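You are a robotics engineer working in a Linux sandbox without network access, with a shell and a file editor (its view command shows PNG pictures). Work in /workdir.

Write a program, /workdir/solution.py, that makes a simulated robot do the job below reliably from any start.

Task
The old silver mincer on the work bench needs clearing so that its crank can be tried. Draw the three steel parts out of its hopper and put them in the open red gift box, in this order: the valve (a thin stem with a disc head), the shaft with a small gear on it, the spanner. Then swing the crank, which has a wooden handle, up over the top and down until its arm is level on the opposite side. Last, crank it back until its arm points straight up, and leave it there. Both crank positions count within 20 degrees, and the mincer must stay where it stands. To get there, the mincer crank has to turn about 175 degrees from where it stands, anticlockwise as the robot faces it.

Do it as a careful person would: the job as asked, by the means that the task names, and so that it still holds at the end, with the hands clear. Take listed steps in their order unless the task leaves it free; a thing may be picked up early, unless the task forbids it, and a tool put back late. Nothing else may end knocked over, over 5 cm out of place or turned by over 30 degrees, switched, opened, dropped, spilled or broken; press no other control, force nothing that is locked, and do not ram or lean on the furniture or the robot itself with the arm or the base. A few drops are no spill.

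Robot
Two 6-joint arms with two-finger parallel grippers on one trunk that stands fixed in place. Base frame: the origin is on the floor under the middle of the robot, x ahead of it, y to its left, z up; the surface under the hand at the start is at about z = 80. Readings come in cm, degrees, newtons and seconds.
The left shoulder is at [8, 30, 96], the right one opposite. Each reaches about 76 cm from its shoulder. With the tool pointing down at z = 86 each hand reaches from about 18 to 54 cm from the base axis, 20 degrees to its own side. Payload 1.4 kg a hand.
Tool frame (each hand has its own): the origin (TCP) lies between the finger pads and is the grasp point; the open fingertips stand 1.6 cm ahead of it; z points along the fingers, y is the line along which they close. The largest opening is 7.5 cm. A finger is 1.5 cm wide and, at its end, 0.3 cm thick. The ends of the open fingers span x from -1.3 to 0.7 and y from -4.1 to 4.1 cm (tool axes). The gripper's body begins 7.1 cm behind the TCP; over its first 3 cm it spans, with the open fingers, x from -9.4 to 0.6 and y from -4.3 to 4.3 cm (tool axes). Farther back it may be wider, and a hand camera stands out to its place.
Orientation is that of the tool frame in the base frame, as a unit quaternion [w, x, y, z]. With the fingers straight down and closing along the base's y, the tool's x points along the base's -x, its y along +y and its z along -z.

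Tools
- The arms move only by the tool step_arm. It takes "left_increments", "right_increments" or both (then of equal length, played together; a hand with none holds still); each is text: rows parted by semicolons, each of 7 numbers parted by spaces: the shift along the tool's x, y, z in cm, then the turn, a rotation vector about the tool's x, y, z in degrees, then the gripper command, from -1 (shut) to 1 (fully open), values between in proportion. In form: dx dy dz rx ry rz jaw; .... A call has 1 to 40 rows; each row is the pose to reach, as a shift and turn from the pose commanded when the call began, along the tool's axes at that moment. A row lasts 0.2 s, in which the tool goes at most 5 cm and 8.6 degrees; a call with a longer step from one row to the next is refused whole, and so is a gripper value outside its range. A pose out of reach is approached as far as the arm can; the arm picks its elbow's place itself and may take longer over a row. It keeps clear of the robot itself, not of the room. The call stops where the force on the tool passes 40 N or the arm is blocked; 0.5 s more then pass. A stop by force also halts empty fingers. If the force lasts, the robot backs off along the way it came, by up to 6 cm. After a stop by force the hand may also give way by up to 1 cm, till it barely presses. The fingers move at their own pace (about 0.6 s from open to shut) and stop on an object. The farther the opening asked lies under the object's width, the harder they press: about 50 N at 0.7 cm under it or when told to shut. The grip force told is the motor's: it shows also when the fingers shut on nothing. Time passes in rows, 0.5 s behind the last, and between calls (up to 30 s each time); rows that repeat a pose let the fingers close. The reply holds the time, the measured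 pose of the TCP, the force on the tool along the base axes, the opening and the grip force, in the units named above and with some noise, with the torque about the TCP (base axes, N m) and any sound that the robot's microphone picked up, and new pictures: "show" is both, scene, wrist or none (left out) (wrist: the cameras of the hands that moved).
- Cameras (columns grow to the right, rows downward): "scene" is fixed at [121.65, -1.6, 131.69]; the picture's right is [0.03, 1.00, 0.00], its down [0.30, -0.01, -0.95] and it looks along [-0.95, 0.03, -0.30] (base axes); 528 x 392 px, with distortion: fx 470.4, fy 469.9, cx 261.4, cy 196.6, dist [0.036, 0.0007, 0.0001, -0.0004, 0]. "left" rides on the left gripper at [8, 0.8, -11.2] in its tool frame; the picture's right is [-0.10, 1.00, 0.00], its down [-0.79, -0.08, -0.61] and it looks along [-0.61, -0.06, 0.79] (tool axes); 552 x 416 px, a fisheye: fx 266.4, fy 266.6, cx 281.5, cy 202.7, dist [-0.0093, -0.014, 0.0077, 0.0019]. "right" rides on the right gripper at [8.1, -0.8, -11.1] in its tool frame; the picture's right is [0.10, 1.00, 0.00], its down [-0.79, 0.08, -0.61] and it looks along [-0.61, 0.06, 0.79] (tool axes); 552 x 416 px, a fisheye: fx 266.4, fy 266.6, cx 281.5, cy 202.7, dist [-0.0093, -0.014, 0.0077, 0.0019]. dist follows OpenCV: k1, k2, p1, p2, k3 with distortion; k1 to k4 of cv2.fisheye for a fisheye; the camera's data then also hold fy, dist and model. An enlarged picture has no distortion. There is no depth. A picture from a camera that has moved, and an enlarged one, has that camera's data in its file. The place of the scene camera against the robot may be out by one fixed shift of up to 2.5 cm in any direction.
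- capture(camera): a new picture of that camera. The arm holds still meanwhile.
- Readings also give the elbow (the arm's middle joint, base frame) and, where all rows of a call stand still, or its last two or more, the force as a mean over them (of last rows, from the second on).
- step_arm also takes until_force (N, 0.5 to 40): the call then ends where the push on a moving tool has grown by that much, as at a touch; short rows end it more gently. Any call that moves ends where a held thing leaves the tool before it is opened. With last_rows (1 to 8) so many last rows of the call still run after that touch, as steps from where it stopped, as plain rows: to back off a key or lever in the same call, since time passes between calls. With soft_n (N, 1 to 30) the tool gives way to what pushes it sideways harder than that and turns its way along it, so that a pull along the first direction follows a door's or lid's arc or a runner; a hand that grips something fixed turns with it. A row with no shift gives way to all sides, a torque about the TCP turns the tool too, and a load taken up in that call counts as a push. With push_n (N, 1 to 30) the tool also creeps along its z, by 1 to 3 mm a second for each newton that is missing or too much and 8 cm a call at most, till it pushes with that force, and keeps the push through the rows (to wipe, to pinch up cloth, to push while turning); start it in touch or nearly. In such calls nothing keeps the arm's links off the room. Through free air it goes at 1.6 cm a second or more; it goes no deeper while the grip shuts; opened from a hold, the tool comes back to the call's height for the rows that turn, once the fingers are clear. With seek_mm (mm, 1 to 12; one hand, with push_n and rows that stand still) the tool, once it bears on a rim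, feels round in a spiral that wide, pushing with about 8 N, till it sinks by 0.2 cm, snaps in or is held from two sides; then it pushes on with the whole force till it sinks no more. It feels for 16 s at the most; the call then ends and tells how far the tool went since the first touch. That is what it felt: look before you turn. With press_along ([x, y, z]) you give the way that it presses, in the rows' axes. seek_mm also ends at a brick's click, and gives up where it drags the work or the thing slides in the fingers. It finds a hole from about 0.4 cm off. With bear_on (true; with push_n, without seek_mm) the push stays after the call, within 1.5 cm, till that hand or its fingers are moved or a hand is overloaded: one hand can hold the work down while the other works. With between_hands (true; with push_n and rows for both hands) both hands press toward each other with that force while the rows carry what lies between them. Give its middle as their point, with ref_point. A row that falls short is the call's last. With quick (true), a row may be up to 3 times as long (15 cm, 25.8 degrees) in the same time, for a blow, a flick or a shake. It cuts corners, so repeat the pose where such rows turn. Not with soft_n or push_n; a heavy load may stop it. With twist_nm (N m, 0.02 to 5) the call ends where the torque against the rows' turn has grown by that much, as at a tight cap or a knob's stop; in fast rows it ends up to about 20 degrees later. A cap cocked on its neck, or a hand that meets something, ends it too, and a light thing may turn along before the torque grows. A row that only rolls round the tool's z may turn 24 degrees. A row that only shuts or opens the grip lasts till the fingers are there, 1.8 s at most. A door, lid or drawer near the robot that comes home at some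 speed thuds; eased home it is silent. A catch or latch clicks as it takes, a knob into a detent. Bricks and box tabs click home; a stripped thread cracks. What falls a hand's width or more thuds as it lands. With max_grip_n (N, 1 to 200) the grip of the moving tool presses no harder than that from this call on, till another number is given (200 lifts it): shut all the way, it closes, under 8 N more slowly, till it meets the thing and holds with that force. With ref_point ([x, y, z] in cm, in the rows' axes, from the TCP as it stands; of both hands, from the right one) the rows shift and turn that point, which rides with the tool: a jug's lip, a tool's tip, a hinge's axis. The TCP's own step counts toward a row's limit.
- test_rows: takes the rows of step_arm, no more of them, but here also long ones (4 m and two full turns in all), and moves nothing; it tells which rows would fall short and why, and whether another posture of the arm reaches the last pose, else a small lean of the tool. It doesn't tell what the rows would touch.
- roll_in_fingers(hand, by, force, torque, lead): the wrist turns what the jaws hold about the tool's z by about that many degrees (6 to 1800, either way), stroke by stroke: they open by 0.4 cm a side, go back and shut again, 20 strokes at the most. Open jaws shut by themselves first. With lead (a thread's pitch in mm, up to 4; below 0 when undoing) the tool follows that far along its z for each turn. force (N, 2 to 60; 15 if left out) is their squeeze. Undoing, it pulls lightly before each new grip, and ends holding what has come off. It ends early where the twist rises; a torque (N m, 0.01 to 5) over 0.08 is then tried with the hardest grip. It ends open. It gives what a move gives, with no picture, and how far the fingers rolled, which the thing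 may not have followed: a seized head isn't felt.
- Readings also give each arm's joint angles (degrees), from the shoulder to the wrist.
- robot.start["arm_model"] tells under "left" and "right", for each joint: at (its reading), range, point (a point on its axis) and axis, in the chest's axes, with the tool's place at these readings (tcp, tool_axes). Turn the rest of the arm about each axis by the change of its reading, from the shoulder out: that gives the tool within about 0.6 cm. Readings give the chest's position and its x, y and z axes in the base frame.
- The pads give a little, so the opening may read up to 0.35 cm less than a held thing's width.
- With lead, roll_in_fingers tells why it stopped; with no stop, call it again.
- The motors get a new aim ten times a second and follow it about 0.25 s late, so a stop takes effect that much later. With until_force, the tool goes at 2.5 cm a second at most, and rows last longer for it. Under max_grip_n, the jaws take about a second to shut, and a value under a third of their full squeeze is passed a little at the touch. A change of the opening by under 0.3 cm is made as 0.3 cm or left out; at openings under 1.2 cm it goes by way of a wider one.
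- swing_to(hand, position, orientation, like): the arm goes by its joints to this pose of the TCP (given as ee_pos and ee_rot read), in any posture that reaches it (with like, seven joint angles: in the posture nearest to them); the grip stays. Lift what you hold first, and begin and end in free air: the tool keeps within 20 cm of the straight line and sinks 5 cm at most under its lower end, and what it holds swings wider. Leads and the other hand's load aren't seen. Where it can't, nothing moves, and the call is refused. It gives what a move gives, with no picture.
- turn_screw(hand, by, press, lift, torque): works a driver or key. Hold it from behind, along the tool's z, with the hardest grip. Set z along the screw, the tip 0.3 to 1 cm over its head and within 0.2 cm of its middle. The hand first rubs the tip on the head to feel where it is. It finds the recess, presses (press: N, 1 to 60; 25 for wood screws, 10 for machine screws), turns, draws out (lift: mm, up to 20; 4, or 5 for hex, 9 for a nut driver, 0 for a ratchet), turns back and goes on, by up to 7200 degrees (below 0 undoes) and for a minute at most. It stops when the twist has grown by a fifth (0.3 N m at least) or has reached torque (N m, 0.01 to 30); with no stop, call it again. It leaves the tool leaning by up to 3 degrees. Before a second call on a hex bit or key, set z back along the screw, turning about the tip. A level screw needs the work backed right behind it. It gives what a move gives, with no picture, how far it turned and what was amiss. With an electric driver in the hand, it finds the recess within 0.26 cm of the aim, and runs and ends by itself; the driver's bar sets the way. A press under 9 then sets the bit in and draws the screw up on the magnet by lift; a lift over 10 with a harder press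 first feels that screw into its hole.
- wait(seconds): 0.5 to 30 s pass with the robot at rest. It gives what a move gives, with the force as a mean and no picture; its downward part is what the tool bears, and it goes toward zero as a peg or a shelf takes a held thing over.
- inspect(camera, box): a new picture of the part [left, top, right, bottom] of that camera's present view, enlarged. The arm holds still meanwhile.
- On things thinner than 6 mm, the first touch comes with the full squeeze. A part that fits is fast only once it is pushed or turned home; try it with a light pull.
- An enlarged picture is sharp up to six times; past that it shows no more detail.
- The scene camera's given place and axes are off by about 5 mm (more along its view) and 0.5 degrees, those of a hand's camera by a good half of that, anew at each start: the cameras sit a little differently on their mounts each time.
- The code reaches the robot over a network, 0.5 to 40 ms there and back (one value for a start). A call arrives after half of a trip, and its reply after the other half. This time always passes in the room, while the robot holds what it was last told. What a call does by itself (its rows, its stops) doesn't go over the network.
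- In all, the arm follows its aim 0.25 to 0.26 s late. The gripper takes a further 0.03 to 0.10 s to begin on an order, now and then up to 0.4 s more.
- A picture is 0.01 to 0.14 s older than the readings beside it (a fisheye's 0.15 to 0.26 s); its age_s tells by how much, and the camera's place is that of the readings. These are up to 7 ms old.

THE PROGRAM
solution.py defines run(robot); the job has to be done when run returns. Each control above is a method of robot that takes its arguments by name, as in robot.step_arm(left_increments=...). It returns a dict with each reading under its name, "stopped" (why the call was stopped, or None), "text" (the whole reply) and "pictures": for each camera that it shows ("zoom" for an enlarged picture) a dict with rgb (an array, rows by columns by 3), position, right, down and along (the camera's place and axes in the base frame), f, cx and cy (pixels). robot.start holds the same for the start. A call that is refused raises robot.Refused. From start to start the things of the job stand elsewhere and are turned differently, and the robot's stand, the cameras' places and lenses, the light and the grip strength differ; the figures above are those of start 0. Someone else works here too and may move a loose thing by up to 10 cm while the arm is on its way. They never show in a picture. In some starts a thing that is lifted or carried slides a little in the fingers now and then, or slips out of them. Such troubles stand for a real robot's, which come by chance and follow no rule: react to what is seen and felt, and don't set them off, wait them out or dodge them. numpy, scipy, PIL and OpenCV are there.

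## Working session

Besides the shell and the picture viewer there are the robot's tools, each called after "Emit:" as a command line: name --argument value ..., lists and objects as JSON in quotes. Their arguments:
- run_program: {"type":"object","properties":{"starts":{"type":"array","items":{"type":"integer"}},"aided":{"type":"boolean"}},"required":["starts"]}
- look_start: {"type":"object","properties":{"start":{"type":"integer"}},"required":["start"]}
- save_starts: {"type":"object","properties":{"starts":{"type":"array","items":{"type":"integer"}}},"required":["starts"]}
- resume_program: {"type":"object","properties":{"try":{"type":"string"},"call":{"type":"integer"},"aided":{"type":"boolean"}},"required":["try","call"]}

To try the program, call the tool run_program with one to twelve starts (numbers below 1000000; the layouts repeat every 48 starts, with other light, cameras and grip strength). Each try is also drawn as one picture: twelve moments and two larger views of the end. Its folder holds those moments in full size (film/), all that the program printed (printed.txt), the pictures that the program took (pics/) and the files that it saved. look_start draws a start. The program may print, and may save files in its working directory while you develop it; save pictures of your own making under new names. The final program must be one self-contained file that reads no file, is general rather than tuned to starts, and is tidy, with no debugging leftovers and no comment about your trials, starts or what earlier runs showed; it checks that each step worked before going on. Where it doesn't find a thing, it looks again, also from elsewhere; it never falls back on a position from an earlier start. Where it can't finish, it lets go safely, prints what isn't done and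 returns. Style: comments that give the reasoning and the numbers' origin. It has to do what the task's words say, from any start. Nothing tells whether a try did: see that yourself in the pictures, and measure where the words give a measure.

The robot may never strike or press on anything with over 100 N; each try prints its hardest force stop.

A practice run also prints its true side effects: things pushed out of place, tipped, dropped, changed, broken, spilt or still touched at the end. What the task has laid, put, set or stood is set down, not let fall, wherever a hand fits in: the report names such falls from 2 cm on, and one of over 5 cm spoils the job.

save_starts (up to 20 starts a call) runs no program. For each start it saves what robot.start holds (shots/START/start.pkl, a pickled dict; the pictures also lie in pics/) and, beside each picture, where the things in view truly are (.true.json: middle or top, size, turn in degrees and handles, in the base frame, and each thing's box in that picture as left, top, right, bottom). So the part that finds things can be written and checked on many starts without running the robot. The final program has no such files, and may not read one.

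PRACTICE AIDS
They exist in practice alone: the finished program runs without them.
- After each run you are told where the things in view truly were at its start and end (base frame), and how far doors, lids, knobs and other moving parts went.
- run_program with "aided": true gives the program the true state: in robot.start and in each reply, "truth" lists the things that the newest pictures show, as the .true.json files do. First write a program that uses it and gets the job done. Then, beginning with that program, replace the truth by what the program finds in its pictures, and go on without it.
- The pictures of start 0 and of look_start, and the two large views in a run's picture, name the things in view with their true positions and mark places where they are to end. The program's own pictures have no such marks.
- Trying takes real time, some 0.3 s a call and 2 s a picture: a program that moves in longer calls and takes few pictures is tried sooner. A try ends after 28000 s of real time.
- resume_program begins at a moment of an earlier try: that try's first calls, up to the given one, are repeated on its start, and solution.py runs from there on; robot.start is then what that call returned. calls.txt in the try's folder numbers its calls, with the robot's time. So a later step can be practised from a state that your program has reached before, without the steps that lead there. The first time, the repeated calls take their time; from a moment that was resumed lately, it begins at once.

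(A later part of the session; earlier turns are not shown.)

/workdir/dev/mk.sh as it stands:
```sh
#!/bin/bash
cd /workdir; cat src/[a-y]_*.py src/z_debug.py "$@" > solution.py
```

```bash
cd /workdir && cat src/g_job.py
```

```text
# ----------------------------------------------------------------------- job

TRIES = 6  # for each step
LIGHT = 12  # N: a grip that holds a part of 0.5 N or the crank, yet lets them turn between the pads


def pinch(angle):
    """The right hand on the handle, in the mincer's frame. It comes from above and behind, steeply enough for
    its camera to clear the box's rim, and tilts toward level as the handle rises, which keeps it in reach."""
    R = rot(X, 22 - max(angle, CRANK_AT_REST)) @ pointing(0, np.interp(angle, [-15, 6, 50], [30, 48, 66]))
    return pose(apply(crank_turn(angle), [-5.5, -CRANK_RADIUS, 0]), R)


def cage(angle):
    """The left hand's fingers to both sides of the handle, along it. Past the top the hand tilts down a little,
    or the wrist would be at its limit."""
    T = crank_turn(angle) @ pose([-6.2, -CRANK_RADIUS + 1, 0], rot(X, 90) @ pointing(0, 90))
    return pose(T[:3, 3], rot(Y, np.interp(angle, [90, 180], [0, 17])) @ T[:3, :3])


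class Job(Scene):
    """The left hand draws each part by its head, as only it can reach them all along their sockets. It gives the
    part to the right hand, which takes it by the waist and so can lay it flat in the box. Then the right hand
    lifts the crank into the left one's reach, and that one turns it."""

    def __init__(self, robot):
        super().__init__(robot)
        self.refusal = robot.Refused
        self.unsure = True  # whether everything has to be looked for anew
        self.drawn = False  # whether the left hand has its part by the head, as the right one needs it
        self.near_end = None  # see_near_end as it was when the part in the right hand was measured
        self.caged = False  # whether the handle is between the left fingers

    def persist(self, step):
        """Does a step; after any trouble, frees the hands, looks around and tries again. Tells whether it's done."""
        for _ in range(TRIES):
            try:
                if self.unsure:
                    self.survey()
                step()
                return True
            except (Trouble, self.refusal) as trouble:
                print("Trouble:", trouble)
                self.unsure = True
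        return False

    def survey(self):
        """Takes the hands to their places of rest, and finds the mincer, its crank and the box."""
        arms = sorted((self.left, self.right), key=lambda arm: arm.laden)
        if self.part and not arms[1].laden:
            self.track_loose(self.part, self.part_pose())  # a part that was lost doesn't go along with the hand
        self.caged, self.near_end = False, None
        for arm in arms:
            arm.withdraw()
        if not (self.belief["mincer"].any() and self.check_mincer()):
            self.find_mincer()
        self.find_crank(self.left)
        self.left.move(self.left.rest)
        if len(self.laid) < len(PARTS):
            self.find_box()
            self.see_mincer(self.right, self.right.look(), crank=True)  # ties the right arm to the left one's findings
        self.unsure = False

    def give_up(self):
        """Lays down what a hand still carries, and takes both hands away."""
        for arm in sorted((self.left, self.right), key=lambda arm: arm.laden):
            try:
                arm.withdraw()
                if arm.laden:
                    self.set_down(arm)
            except (Trouble, self.refusal) as trouble:
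                print("Trouble:", trouble)

    # The parts

    def clear(self, part):
        """Takes a part from wherever it is into the box."""
        for _ in range(10):
            if part in self.laid:
                return
            if self.right.laden:
                self.lay(part)
            elif self.left.laden and self.drawn:
                self.hand_over(part)
            elif self.left.laden:
                self.set_down(self.left)
            elif part in self.seats:
                self.draw(part)
            else:
                self.find_part(part)
                if part not in self.laid and part not in self.seats:
                    self.pick_up(part)
        raise Trouble("the %s can't be brought into the box" % part.name)

    def carry(self, arm, hold):
        """From now on the part goes with the hand. The pads fix it across; along and between them it may be off."""
        arm.laden = True
        self.track(self.part, lambda: arm.pose, inv(hold), [0.4, 0.05, 0.3], [1, 6, 2])

    def draw(self, part):
        """Pulls a part out of the hopper along its axis."""
        arm, hold, seat = self.left, left_hold(part), self.seats[part]
        loose = 1 if seat is part.seat else 4  # a socket leaves its part only a little play, about its mouth
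        self.track(part, lambda: self.mincer() @ seat @ pose(-4 * Z), pose(4 * Z),
                   loose * np.array([0.05, 0.1, 0.15]), loose * np.array([2, 1, 1]))
        for back in (8, 2.5):
            arm.move(backed(self.part_pose() @ hold, back), within=0.3)
            self.see_seated()
        arm.move(self.part_pose() @ hold, step=0.7, within=0.15)
        # The soft wrist nods under the pull. In a firm grip the part would nod with it and wedge in its socket.
        if not arm.shut_on(part.head_width, LIGHT):
            raise Trouble("the left hand has missed the " + part.name)
        # The sockets are under 3 cm deep. The arm gives about 1 cm a newton, so a pull of 4.5 cm at a part that
        # sticks is too weak to move the mincer.
        start = arm.pose
        arm.move(start @ pose(-4.5 * X), step=0.3)
        if apply(inv(start), arm.pose[:3, 3])[0] > -3:
            arm.move(start, step=0.7)
            raise Trouble("the %s sticks in the hopper" % part.name)
        del self.seats[part]
        self.drawn = True
        arm.shut_on(part.head_width)
        self.carry(arm, hold)
        clear = start @ pose(-11 * X)  # by its own length, so that its tail passes over the other parts' heads
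        arm.move(clear, step=0.7, within=1.5)
        self.belief.loosen("mincer", [0.2, 0.2, 0, 1])
        arm.move(backed(clear, 8))

    def laying(self, part, held, width):
        rods = mincer_rods(self.mincer(), self.angle())
        return Laying(self.right, part, held, width + 1, self.box(), self.laid.values(), rods).best()

    def choose_hold(self, part):
        """The right hand's hold on the part, and the width there. By the waist, the part is laid flat. Where the
        handle stands over the box and leaves too little room for that, it goes in head first, held by its tail."""
        best, worth = None, -np.inf
        for hold, width in ((right_hold(part.waist_at, LEAD), part.waist_width), (right_hold(-4.2, 55), part.tail_width)):
            merit = self.laying(part, inv(hold), width)[1]
            if merit > worth:
                best, worth = (hold, width), merit
            if worth > 0.6:
                break
        if best is None:
            raise Trouble("there is no way into the box for the " + part.name)
        return best

    def meeting(self):
        """The right tool's pose where the hands meet: over the bench, above the crank and before the hopper."""
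        return pose(apply(self.mincer(), [-8, -4, 17]), pointing(45, 90))

    def hand_over(self, part):
        left, right = self.left, self.right
        hold, width = self.choose_hold(part)
        left.move(self.meeting() @ inv(hold) @ left_hold(part), within=0.6)
        self.measure_part(lambda: self.see_loose(left))
        right.grip(4.5)
        right.move(backed(self.part_pose() @ hold, 9))
        right.move(backed(self.part_pose() @ hold, 5), within=0.4)
        self.see_held(right, left)
        right.move(backed(self.part_pose() @ hold, 2.5), within=0.3)
        if not any([self.see_held(left, right), self.see_held(right, left)]):
            raise Trouble("the %s isn't seen between the hands" % part.name)
        right.move(self.part_pose() @ hold, step=0.7, within=0.15)
        if not right.shut_on(width):
            self.belief.loosen("part", [0.5, 0, 0.5, 0, 6, 0])
            raise Trouble("the right hand has missed the " + part.name)
        left.grip(part.head_width + 2.5)
        self.carry(right, hold)
        left.move(backed(left.pose, 6), step=1.5)
        left.grip(7.5)
        self.measure_in_right()

    def measure_part(self, see):
        """Finds a held part with the function see; where that fails, allows for a slide and looks again."""
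        if not see():
            self.belief.loosen("part", [1, 0.1, 1, 3, 15, 3])
            if not see():
                raise Trouble("the %s isn't seen in the hand" % self.part.name)

    def measure_in_right(self):
        """Measures how the right hand holds its part, with the left camera, which sees it from the side."""
        self.measure_part(lambda: self.see_held(self.left, self.right))
        self.near_end = self.see_near_end()
        self.left.move(shifted(self.left.pose, [-2, 10, 2]))

    def show_part(self):
        """Brings the part in the right hand before the left camera, to measure it anew."""
        self.right.move(self.meeting())
        self.left.move(backed(pose(self.part_pose()[:3, 3] + 4 * Z, pointing(-45, 90)), 8))
        self.belief.loosen("part", [0.5, 0, 0.5, 0, 8, 0])
        self.measure_in_right()

    def height(self):
        return self.right.pose[2, 3] - self.box()[2, 3]

    def on_way(self, way, height):
        """The tool's pose on a way into the box, at a height over the bench."""
        return self.box() @ tool_poses(np.array([[np.interp(height, way[:, 2], column) for column in way.T]]))[0]

    def before_way(self, way, up, back):
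        top = self.on_way(way, way[-1, 2])
        return shifted(top, up * Z - back * unit((top[:3, 3] - self.right.base) * [1, 1, 0]))

    def come_over_box(self, part):
        """Plans the way into the box and goes to just before it, until a look from there finds the box where
        the plan had it. Gives that way, or None where there is none."""
        arm = self.right
        for _ in range(5):
            box, (way, _) = self.box(), self.laying(part, inv(arm.pose) @ self.part_pose(), arm.width + 0.2)
            if way is None:
                return None
            if norm(self.before_way(way, 2, 4)[:3, 3] - arm.pose[:3, 3]) > 4:
                arm.move(self.before_way(way, 7, 7))
            arm.move(self.before_way(way, 2, 4), within=0.6)
            if not self.check_box():
                self.find_box()
            elif norm(self.box()[:3, 3] - box[:3, 3]) < 0.8:
                return way
        raise Trouble("the gift box doesn't stay in one place")

    def descend(self, way, to):
        """Goes down the way to a height, or until something holds the hand up. It goes 1.5 cm at a time, so that
        it can't press on the light box with more than a few newtons, and comes back to the way before each."""
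        arm, goal = self.right, self.height()
        while goal > to:
            for _ in range(3):
                here = self.on_way(way, self.height())
                if norm(here[:2, 3] - arm.pose[:2, 3]) > 0.3:
                    arm.move(here)
            goal = max(min(goal, self.height()) - 1.5, to)
            for _ in range(3):
                arm.move(self.on_way(way, goal), step=0.8)
                if self.height() < goal + 0.5:
                    break
            else:
                return

    def lay(self, part):
        """Lays the part in the right hand on the box's floor."""
        arm = self.right
        if self.near_end is None:
            self.show_part()
        way = self.come_over_box(part)
        if way is None:  # not with this hold, so the part has to be taken anew
            self.set_down(arm)
            return
        width, box, top = arm.width, self.box(), way[-1, 2]
        try:
            arm.move(self.on_way(way, top), step=2)
            self.descend(way, top - 4.5)  # to about 1 cm over the rim
            if not self.check_box() or norm(self.box()[:3, 3] - box[:3, 3]) > 1.5:
                raise Trouble("the gift box has moved")
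            if norm(self.see_near_end() - self.near_end) > 0.055:  # 0.5 cm at the end's distance of 9 cm
                raise Trouble("the %s has slid in the fingers" % part.name)
            self.descend(way, way[0, 2])
            # It may come to rest on the valve's disc, the highest thing in the box; anything higher is the rim.
            if apply(inv(self.box()) @ self.part_pose(), part.shape.corners)[:, 2].min() > BOX_FLOOR + 4:
                raise Trouble("the %s is held up over the box's floor" % part.name)
            self.laid[part] = inv(self.box()) @ self.part_pose()
            arm.grip(width + 1.2)
        finally:
            arm.follow([self.on_way(way, height) for height in [*np.arange(self.height() + 1, top, 1.2), top]])
        # The near wall or another part may hide it in the box; then the fingers tell whether it has stayed there.
        if not self.search_floor(part) and arm.shut_on(width):
            del self.laid[part]
            arm.laden = True
            raise Trouble("the %s has come up with the fingers" % part.name)
        arm.move(self.before_way(way, 2, 4))
        arm.grip(7.5)
        arm.move(self.before_way(way, 8, 9))

    def pick_up(self, part):
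        """Takes a part from the bench: with the right hand if that can, else with the left one."""
        for arm in (self.right, self.left):
            grasp = bench_grasp(arm, part, self.part_pose(), self.obstacles())
            if grasp is not None:
                break
        else:
            raise Trouble("the %s lies where no hand can take it" % part.name)
        hold = inv(self.part_pose()) @ grasp
        arm.grip(part.lying_width + 2)
        arm.follow(arm.way_back(grasp)[:5:-1])
        for back in (7, 3):
            arm.move(backed(self.part_pose() @ hold, back), step=1.5, within=0.3)
            if not self.see_loose(arm):
                raise Trouble("the %s isn't seen from close by" % part.name)
        arm.move(self.part_pose() @ hold, step=0.6, within=0.2)
        if not arm.shut_on(part.lying_width):
            raise Trouble("the %s hand has missed the %s" % (arm.side, part.name))
        self.drawn, self.near_end = False, None
        self.carry(arm, hold)
        arm.withdraw()

    def set_down(self, arm):
        """Lays the part in a hand on the free bench before the mincer."""
        arm.withdraw()
        place = bench_place(arm, self.part, inv(arm.pose) @ self.part_pose(), self.mincer(), self.right,
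                            self.obstacles())
        if place is None:
            raise Trouble("there is no room on the bench for the " + self.part.name)
        arm.follow(arm.way_back(place)[:0:-1])
        arm.move(place, step=0.6, within=0.4)
        self.track_loose(self.part, self.part_pose())
        arm.grip(arm.width + 1.2)
        arm.withdraw()

    # The crank

    def swing(self, arm, hold, to):
        """Takes the hand along the crank's circle, 3 degrees a row. The crank is about where the hand gets to."""
        def hand_angle():
            _, y, z = apply(inv(self.mincer()), arm.pose[:3, 3])
            return 90 + np.degrees(np.arctan2(y, z))

        start = hand_angle()
        arm.follow([self.mincer() @ hold(angle) for angle in np.linspace(start, to, 2 + int(abs(to - start) / 3))[1:]])
        self.belief.reset("crank", hand_angle(), 3)

    def come_to_handle(self, arm, hold, backs):
        for back in backs:
            arm.move(backed(self.mincer() @ hold(self.angle()), back), within=0.4)
            if not self.see_crank(arm, arm.look()):
                raise Trouble("the crank isn't where it was")
        arm.move(self.mincer() @ hold(self.angle()), step=1, within=0.25)
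        if not arm.shut_on(HANDLE_WIDTH, LIGHT):
            raise Trouble("the %s hand has missed the handle" % arm.side)

    def lift_crank(self):
        """The right hand lifts the handle to the angle that both arms reach best. Friction holds it there."""
        left, right = self.left, self.right
        change = max(range(35, 56, 5), key=lambda angle: min(right.slack(backed(self.mincer() @ pinch(angle), 5)),
                                                             left.slack(self.mincer() @ cage(angle - 5))))
        right.grip(5.5)
        right.move(backed(self.mincer() @ pinch(self.angle()), 12))
        self.come_to_handle(right, pinch, (10, 4))
        self.swing(right, pinch, change)
        right.grip(6)
        right.move(backed(right.pose, 5), step=1.5)
        right.move(shifted(right.pose, [-7, -5, 2]))
        right.move(right.rest)
        self.find_crank(left)

    def cage_handle(self):
        """The left fingers feel for the handle and then stand 0.9 cm off it on both sides. So they turn the crank
        but can't pull the loose mincer along where the hand strays from the circle."""
        arm = self.left
        if not self.check_mincer():
            raise Trouble("the mincer isn't where it was")
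        self.find_crank(arm)
        if self.angle() < 25 or arm.slack(self.mincer() @ cage(self.angle())) < 0:
            self.lift_crank()
        self.come_to_handle(arm, cage, (9, 4))
        arm.grip(4.2)
        self.caged = True

    def push_crank(self, goal):
        """Turns the crank to an angle, with a look at least every 45 degrees."""
        if not self.caged:
            self.cage_handle()
        for _ in range(8):
            left_to_go = goal - self.angle()
            if abs(left_to_go) < 4:
                return
            # The finger that pushes stands 3 degrees behind the hand's middle.
            self.swing(self.left, cage, self.angle() + np.clip(left_to_go, -45, 45) + 3 * np.sign(left_to_go))
            if not self.see_crank(self.left, self.left.look()):
                raise Trouble("the handle has left the fingers")
        raise Trouble("the crank doesn't come to %d degrees" % goal)

    def crank_back(self):
        """Turns the crank upright, and checks from a distance that it stays so."""
        arm = self.left
        self.push_crank(90)
        self.caged = False
        arm.grip(7.5)
        arm.move(backed(arm.pose, 9), step=1.5)
        if not self.check_mincer():
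            raise Trouble("the mincer isn't where it was")
        self.find_crank(arm)
        if abs(self.angle() - 90) > 10:  # half of what the task allows
            raise Trouble("the crank hasn't stayed upright")
        arm.move(arm.rest)


def run(robot):
    job = Job(robot)
    steps = [("the %s into the gift box" % part.name, partial(job.clear, part)) for part in PARTS]
    steps += [("the crank over to level", partial(job.push_crank, 180)), ("the crank back to upright", job.crank_back)]
    for done, (_, step) in enumerate(steps):
        if not job.persist(step):
            job.give_up()
            print("Not done:", "; ".join(name for name, _ in steps[done:]))
            return
    print("Done: the three parts are in the gift box, and the crank has been over and stands upright.")
```

```bash
cd /workdir && cat src/z_debug.py; cat dev/sm.py
```

```text
# ======== development hooks (never part of the final file)
import pickle, time, os, traceback
np.set_printoptions(suppress=True, precision=2, linewidth=170)
_LOG = None; _N = [0]; _KEEP = []
def log(*a):
    global _LOG
    if _LOG is None: _LOG = open('log.txt', 'w')
    print(*a, file=_LOG, flush=True)
def overlay(view, items, flip=True):
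    im = view.rgb[..., ::-1].copy()
    for shape, T, col, screens in items:
        m = Match(view, shape, T, np.zeros(3), screens, np.zeros(6)); m.sample(3)
        for u in m.trace()[1]:
            if 0 <= u[0] < im.shape[1] - 1 and 0 <= u[1] < im.shape[0] - 1: im[int(u[1] + .5), int(u[0] + .5)] = col
    return im[::-1, ::-1].copy() if flip else im
_fit = fit
def fit(view, shape, guess, centre, doubt, screens=(), **kw):
    t = time.time(); m = _fit(view, shape, guess, centre, doubt, screens, **kw)
    names = [f.name for f in traceback.extract_stack()[:-1]]
    if names[-1] == 'score' or '<genexpr>' in names[-2:]: return m
    who = [n for n in names if n not in ('sight', '<listcomp>', '<genexpr>', 'fit_at', '<lambda>')][-1]
    _N[0] += 1
    log('  fit %d %s q %.2f n %d score %.0f d %s %s chi %.1f (%.1fs)' % (_N[0], who, m.quality, m.count, m.score, m.d[:3], np.degrees(m.d[3:]), m.d @ inv(doubt) @ m.d, time.time() - t))
    if SAVE:
        im = overlay(view, [(shape, m.pose, (0, 255, 0), screens)])
        cv2.putText(im, '%d %s %.2f' % (_N[0], who, m.quality), (3, 14), 0, .5, (255, 255, 0), 1); cv2.imwrite('f%03d.jpg' % _N[0], im, [1, 93])
    return m
SAVE = __name__ != 'offline'
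_send, _move, _look = Arm.send, Arm.move, Arm.look
def send(self, aims, **kw):
    try: ok = _send(self, aims, **kw)
    except Trouble as t: log('STOP', t, self.pose[:3, 3]); raise
    r = self.reply; s = self.side
    snd = [l for l in r['text'].split('\n') if 'sound' in l.lower() or 'heard' in l.lower()]
    log('    %6.1f %s n%d p %s w %.2f/%.1f g %.0f F %s lead %s %s %s' % (r['clock'], s[0], len(aims), self.pose[:3, 3], self.width, self.opening, r[s + '_grasp_force'], np.array(r[s + '_wrist_force']), self.aim - self.joints, r['stopped'] or '', snd or ''))
    if not ok: log('REACH', [f.name for f in traceback.extract_stack()[-5:-1]], self.joints, [l[-70:] for l in r['text'].split('\n') if 'out of reach' in l])
    if snd: log('HEARD', snd)
    return ok
def move(self, goal, *a, **kw):
    _move(self, goal, *a, **kw); e = nudge_between(goal, self.pose, goal[:3, 3])
    log('  move', self.side, traceback.extract_stack()[-2].name, goal[:3, 3], 'err', e[:3], '%.1f' % np.degrees(norm(e[3:])), 'slack %.1f' % self.slack(goal))
def look(self, *a, **kw):
    v = _look(self, *a, **kw)
    if KEEP:
        _N[0] += 1
        who = [f.name for f in traceback.extract_stack()[:-1] if f.name != 'close_up'][-1]
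        pickle.dump(dict(view={k: x for k, x in v.__dict__.items() if k != 'maps'}, hand=self.pose, joints=self.joints, width=self.width, side=self.side, who=who, state=self.belief.state.copy()), open('v%03d.pkl' % _N[0], 'wb'))
    return v
KEEP = True
Arm.send, Arm.move, Arm.look = send, move, look
def _trace(name, after):
    f = getattr(Job, name)
    def g(self, *a, **kw):
        log('> ' + name, *[getattr(x, 'name', getattr(x, 'side', x if np.ndim(x) < 2 and not callable(x) else '')) for x in a])
        try: r = f(self, *a, **kw)
        except Exception as t: log('TROUBLE in', name, repr(t)); raise
        if after: log('NOTE', name, after(self, r, *a))
        return r
    setattr(Job, name, g)
_held = lambda j, arm: nudge_between(np.eye(4), inv(j.nominal) @ inv(arm.pose) @ j.part_pose(), np.zeros(3)) * [1, 1, 1, 57, 57, 57]
_where = lambda j: '%s at %s axis %s' % (j.part.name, j.part_pose()[:3, 3], j.part_pose()[:3, 2])
for _n, _a in dict(survey=lambda j, r: (j.belief['mincer'], j.angle(), j.belief['box']), draw=None, hand_over=None, lay=None, pick_up=None, set_down=lambda j, r, a: _where(j), show_part=None,
        find_part=lambda j, r, p: (_where(j), 'laid' if p in j.laid else 'seated' if p in j.seats else 'bench'), search_hopper=None, search_box_for=None, search_bench=None,
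        search_floor=lambda j, r, p: (r, j.laid.get(p, np.eye(4))[:3, 3]), measure_in_right=lambda j, r: _held(j, j.right), laying=lambda j, r, *a: round(r[1], 2),
        see_near_end=lambda j, r: None if j.near_end is None else round(norm(r - j.near_end), 3), descend=lambda j, r, way, to: round(j.height() - to, 1),
        find_crank=lambda j, r, a: round(j.angle(), 1), swing=lambda j, r, a, h, to: (round(to), round(j.angle(), 1)), push_crank=lambda j, r, g: round(j.angle(), 1), lift_crank=None, give_up=None).items(): _trace(_n, _a)
def truth(r, name):
    for x in r.get('truth', []):
        if x['name'] == name and (name != 'gift box' or x['size'][2] > 5): return x
import sys,glob,re,collections
V='-v' in sys.argv; Q='-q' in sys.argv
for pat in [a for a in sys.argv[1:] if a[0]!='-']:
  for run in sorted(glob.glob('/workdir/runs/%s*'%pat)):
    print('==',run.split('/')[-1]); q=collections.defaultdict(list); t=0; notes=collections.defaultdict(list)
    for l in open(run+'/log.txt'):
        m=re.match(r'  fit (\d+) (\w+) q ([\d.]+) n (\d+).*chi ([\d.]+)',l)
        if m:
            q[m[2]].append('%s%s'%(m[3][2:],'(#%s chi%.0f)'%(m[1],float(m[5])) if float(m[3])<.33 or float(m[5])>20 else ''))
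            continue
        m=re.match(r'\s+([\d.]+) [lr] n',l)
        if m: t=m[1]; continue
        m=re.match(r'  move (\w+) (\w+) \[(.*?)\] err \[(.*?)\]',l)
        if m:
            if sum(float(x)**2 for x in m[4].split())>(1.6**2): print('  ',t,l.strip()[:120])
            continue
        m=re.match(r'NOTE (laying|see_near_end|descend|find_crank|swing|push_crank|search_floor) (.*)',l)
        if m:
            if m[2]!='None': notes[m[1]].append(re.sub(r'np.float64|, array.*|[()]','',m[2]).replace(', ','>'))
            continue
        if re.match(r'(STOP|TROUBLE|REACH|HEARD|FAULT|NOTE find_part|NOTE set_down|.*Error'+('|NOTE|> )' if V else ')'),l): print('  ',t,l.strip()[:170])
    print('   ',' | '.join('%s %s'%(k,' '.join(v)) for k,v in notes.items()))
    for k,v in q.items():
        v=v if Q else [x for x in v if '#' in x]
        if v: print('   ',k,' '.join(v))
```

```bash
cd /workdir && bash dev/mk.sh && python -c "import solution" && echo ok
```

```text
ok
```

Emit:
run_program --starts '[0,2029,55]'

```text
start 0: the program ran to its end; ended at 308 s after 218 calls; force stops 0; side effects: none; picture: runs/017_start0/film.png
truly, at the start (base frame, cm): engine valve middle [63.3, 10.3, 97.8], turned 65.0 degrees; gift box middle [53.9, -15.6, 84.8], turned -53.0 degrees; pinion shaft middle [59.8, 6.8, 98.0], turned 65.0 degrees; old spanner middle [62.0, 10.2, 97.5], turned 65.0 degrees; mincer crank middle [52.6, -1.6, 91.9], turned to -56.8 degrees (shut 0.0, open 360.0); strap drawer middle [55.7, -25.0, 66.9], slid to 0.0 (shut 0.0, open 32.0); tag drawer middle [55.7, 25.5, 66.9], slid to 0.0 (shut 0.0, open 32.0); ribbon bracelet middle [67.5, 34.0, 81.1], turned -90.0 degrees; mincer ornament middle [65.8, 9.9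, 87.8], turned 90.0 degrees; leather key fob middle [70.0, -20.9, 80.3], turned -90.0 degrees; brown fob key ring middle [70.0, -16.8, 80.3], turned to -0.1 degrees (shut -120.0, open 120.0); mincer ring nut middle [67.3, 10.1, 90.7], turned to 0.0 degrees (shut 0.0, open 120.0); sponge middle [70.0, 50.0, 81.6]; care card middle [68.5, -7.2, 80.1], turned -90.0 degrees; ribbon bracelet middle [77.5, -30.0, 81.2], turned -90.0 degrees; leather key fob middle [76.5, -20.9, 80.3], turned -90.0 degrees
truly, at the end (base frame, cm): engine valve middle [60.7, 13.3, 95.4], turned 32.0 degrees; gift box middle [53.9, -15.6, 84.8], turned -53.0 degrees; pinion shaft middle [59.8, 6.8, 98.0], turned 65.0 degrees; old spanner middle [62.0, 10.2, 97.5], turned 65.0 degrees; mincer crank middle [52.6, -1.6, 91.8], turned to -57.2 degrees (shut 0.0, open 360.0); mincer ornament middle [65.8, 9.9, 87.8], turned 90.0 degrees; mincer ring nut middle [67.3, 10.1, 90.7], turned to 0.0 degrees (shut 0.0, open 120.0); ribbon bracelet middle [67.5, 34.0, 81.1], turned -90.0 degrees; corded bracelet middle [70.0, -39.0, 80.8], turned -90.0 degrees; leather strap middle [66.5, -60.0, 80.2], turned -92.0 degrees; tag drawer middle [55.7, 25.5, 66.9], slid to 0.0 (shut 0.0, open 32.0)
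truly, parts that move: mincer crank turns from 0 (shut) to 360 (open) degrees: -56.8 at the start, -57.2 to -56.8 on the way, -57.2 at the end; strap drawer slides from 0 (shut) to 320 (open) mm: 0 at the start, 0 to 0 on the way, 0 at the end; tag drawer slides from 0 (shut) to 320 (open) mm: 0 at the start, 0 to 0 on the way, 0 at the end; brown fob key ring turns from -120 (shut) to 120 (open) degrees: -0.1 at the start, -0.1 to -0.1 on the way, -0.1 at the end; mincer ring nut turns from 0 (shut) to 120 (open) degrees: 0 at the start, 0 to 0 on the way, 0 at the end; brown fob rivet slides from 0 (shut) to 3 (open) mm: 0 at the start, 0 to 0 on the way, 0 at the end; teal fob rivet slides from 0 (shut) to 3 (open) mm: 0 at the start, 0 to 0 on the way, 0 at the end; teal fob key ring turns from -120 (shut) to 120 (open) degrees: -0.1 at the start, -0.1 to -0.1 on the way, -0.1 at the end
Trouble: the valve sticks in the hopper
Trouble: the valve isn't where it was in the hopper
Trouble: the valve can't be reached in the hopper
Trouble: the left hand has missed the valve
Trouble: the left hand has missed the valve
Trouble: the left hand has missed the valve
Not done: the valve into the gift box; the shaft into the gift box; the spanner into the gift box; the crank over to level; the crank back to upright

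start 2029: the program ran to its end; ended at 451 s after 318 calls; force stops 0; side effects: none; picture: runs/017_start2029/film.png
truly, at the start (base frame, cm): engine valve middle [63.3, 5.3, 97.8], turned 65.0 degrees; gift box middle [52.7, -40.4, 84.8], turned -59.0 degrees; pinion shaft middle [59.8, 1.8, 98.0], turned 65.0 degrees; old spanner middle [62.0, 5.2, 97.5], turned 65.0 degrees; mincer crank middle [52.6, -6.6, 91.9], turned to -56.8 degrees (shut 0.0, open 360.0); strap drawer middle [55.7, -30.0, 66.9], slid to 0.0 (shut 0.0, open 32.0); tag drawer middle [55.7, 20.5, 66.9], slid to 0.0 (shut 0.0, open 32.0); ribbon bracelet middle [67.5, 29.0, 81.1], turned -90.0 degrees; leather key fob middle [70.0, -25.9, 80.3], turned -90.0 degrees; brown fob key ring middle [70.0, -21.8, 80.3], turned to -0.1 degrees (shut -120.0, open 120.0); mincer ornament middle [65.8, 4.9, 87.8], turned 90.0 degrees; corded bracelet middle [70.0, -44.0, 80.8], turned -90.0 degrees; sponge middle [70.0, 45.0, 81.6]; care card middle [68.5, -12.2, 80.1], turned -90.0 degrees; mincer ring nut middle [67.3, 5.1, 90.7], turned to 0.0 degrees (shut 0.0, open 120.0); leather key fob middle [76.5, -25.9, 80.3], turned -90.0 degrees
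truly, at the end (base frame, cm): engine valve middle [63.4, 5.3, 97.8], turned 81.0 degrees; gift box middle [52.7, -40.4, 84.8], turned -59.0 degrees; pinion shaft middle [53.7, -40.7, 81.6], turned -104.0 degrees; old spanner middle [62.0, 5.3, 97.5], turned 65.0 degrees; mincer crank middle [52.6, -6.6, 91.1], turned to -60.4 degrees (shut 0.0, open 360.0); mincer ornament middle [65.8, 4.9, 87.8], turned 90.0 degrees; ribbon bracelet middle [67.5, 29.0, 81.1], turned -90.0 degrees; mincer ring nut middle [67.3, 5.1, 90.7], turned to 0.0 degrees (shut 0.0, open 120.0); corded bracelet middle [70.0, -44.0, 80.8], turned -90.0 degrees; sponge middle [70.0, 45.0, 81.6]
truly, parts that move: mincer crank turns from 0 (shut) to 360 (open) degrees: -56.8 at the start, -60.4 to -56.8 on the way, -60.4 at the end; strap drawer slides from 0 (shut) to 320 (open) mm: 0 at the start, 0 to 0 on the way, 0 at the end; tag drawer slides from 0 (shut) to 320 (open) mm: 0 at the start, 0 to 0 on the way, 0 at the end; brown fob key ring turns from -120 (shut) to 120 (open) degrees: -0.1 at the start, -0.1 to -0.1 on the way, -0.1 at the end; mincer ring nut turns from 0 (shut) to 120 (open) degrees: 0 at the start, 0 to 0 on the way, 0 at the end; brown fob rivet slides from 0 (shut) to 3 (open) mm: 0 at the start, 0 to 0 on the way, 0 at the end; teal fob rivet slides from 0 (shut) to 3 (open) mm: 0 at the start, 0 to 0 on the way, 0 at the end; press ram slides from 0 (shut) to 30 (open) mm: 0 at the start, 0 to 0 on the way, 0 at the end
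Trouble: the valve sticks in the hopper
Trouble: stopped in row 1 (left hand): the held thing left the tool; the commanded pose is now the measured one
Trouble: the spanner sticks in the hopper
Trouble: the spanner sticks in the hopper
Trouble: the spanner sticks in the hopper
Trouble: the spanner sticks in the hopper
Trouble: the spanner sticks in the hopper
Trouble: the spanner sticks in the hopper
Not done: the spanner into the gift box; the crank over to level; the crank back to upright

start 55: the program ran to its end; ended at 585 s after 414 calls; force stops 0; side effects: none; picture: runs/017_start55/film.png
truly, at the start (base frame, cm): engine valve middle [68.3, 0.3, 97.8], turned 65.0 degrees; gift box middle [66.6, -37.0, 84.8], turned 175.0 degrees; pinion shaft middle [64.8, -3.2, 98.0], turned 65.0 degrees; old spanner middle [67.0, 0.2, 97.5], turned 65.0 degrees; mincer crank middle [57.6, -11.6, 91.9], turned to -56.8 degrees (shut 0.0, open 360.0); strap drawer middle [60.7, -35.0, 66.9], slid to 0.0 (shut 0.0, open 32.0); tag drawer middle [60.7, 15.5, 66.9], slid to 0.0 (shut 0.0, open 32.0); ribbon bracelet middle [72.5, 24.0, 81.1], turned -90.0 degrees; leather key fob middle [75.0, -30.9, 80.3], turned -90.0 degrees; brown fob key ring middle [75.0, -26.8, 80.3], turned to -0.1 degrees (shut -120.0, open 120.0); care card middle [73.5, -17.2, 80.1], turned -90.0 degrees; sponge middle [75.0, 40.0, 81.6]; mincer ornament middle [70.8, -0.1, 87.8], turned 90.0 degrees; corded bracelet middle [75.0, -49.0, 80.8], turned -90.0 degrees; leather key fob middle [81.5, -30.9, 80.3], turned -90.0 degrees; mincer ring nut middle [72.3, 0.1, 90.7], turned to 0.0 degrees (shut 0.0, open 120.0)
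truly, at the end (base frame, cm): gift box middle [66.7, -36.9, 84.8], turned 175.0 degrees; mincer crank middle [57.5, 0.5, 102.4], turned to 28.0 degrees (shut 0.0, open 360.0); ribbon bracelet middle [72.5, 24.0, 81.1], turned -90.0 degrees
truly, parts that move: mincer crank turns from 0 (shut) to 360 (open) degrees: -56.8 at the start, -58.3 to 117.2 on the way, 28 at the end; strap drawer slides from 0 (shut) to 320 (open) mm: 0 at the start, 0 to 0 on the way, 0 at the end; tag drawer slides from 0 (shut) to 320 (open) mm: 0 at the start, 0 to 0 on the way, 0 at the end; brown fob key ring turns from -120 (shut) to 120 (open) degrees: -0.1 at the start, -0.1 to -0.1 on the way, -0.1 at the end; mincer ring nut turns from 0 (shut) to 120 (open) degrees: 0 at the start, 0 to 0 on the way, 0 at the end; brown fob rivet slides from 0 (shut) to 3 (open) mm: 0 at the start, 0 to 0 on the way, 0 at the end; press ram slides from 0 (shut) to 30 (open) mm: 0 at the start, 0 to 0 on the way, 0 at the end; press lever turns from 0 (shut) to 63 (open) degrees: -0 at the start, -0 to -0 on the way, -0 at the end
Trouble: the valve sticks in the hopper
Trouble: the shaft sticks in the hopper
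Trouble: the shaft isn't where it was in the hopper
Trouble: the shaft isn't seen from close by
Trouble: the shaft isn't seen from close by
Trouble: the shaft isn't seen from close by
Trouble: stopped in row 14 (left hand): the held thing left the tool; the commanded pose is now the measured one
Trouble: the spanner sticks in the hopper
Done: the three parts are in the gift box, and the crank has been over and stands upright.
```

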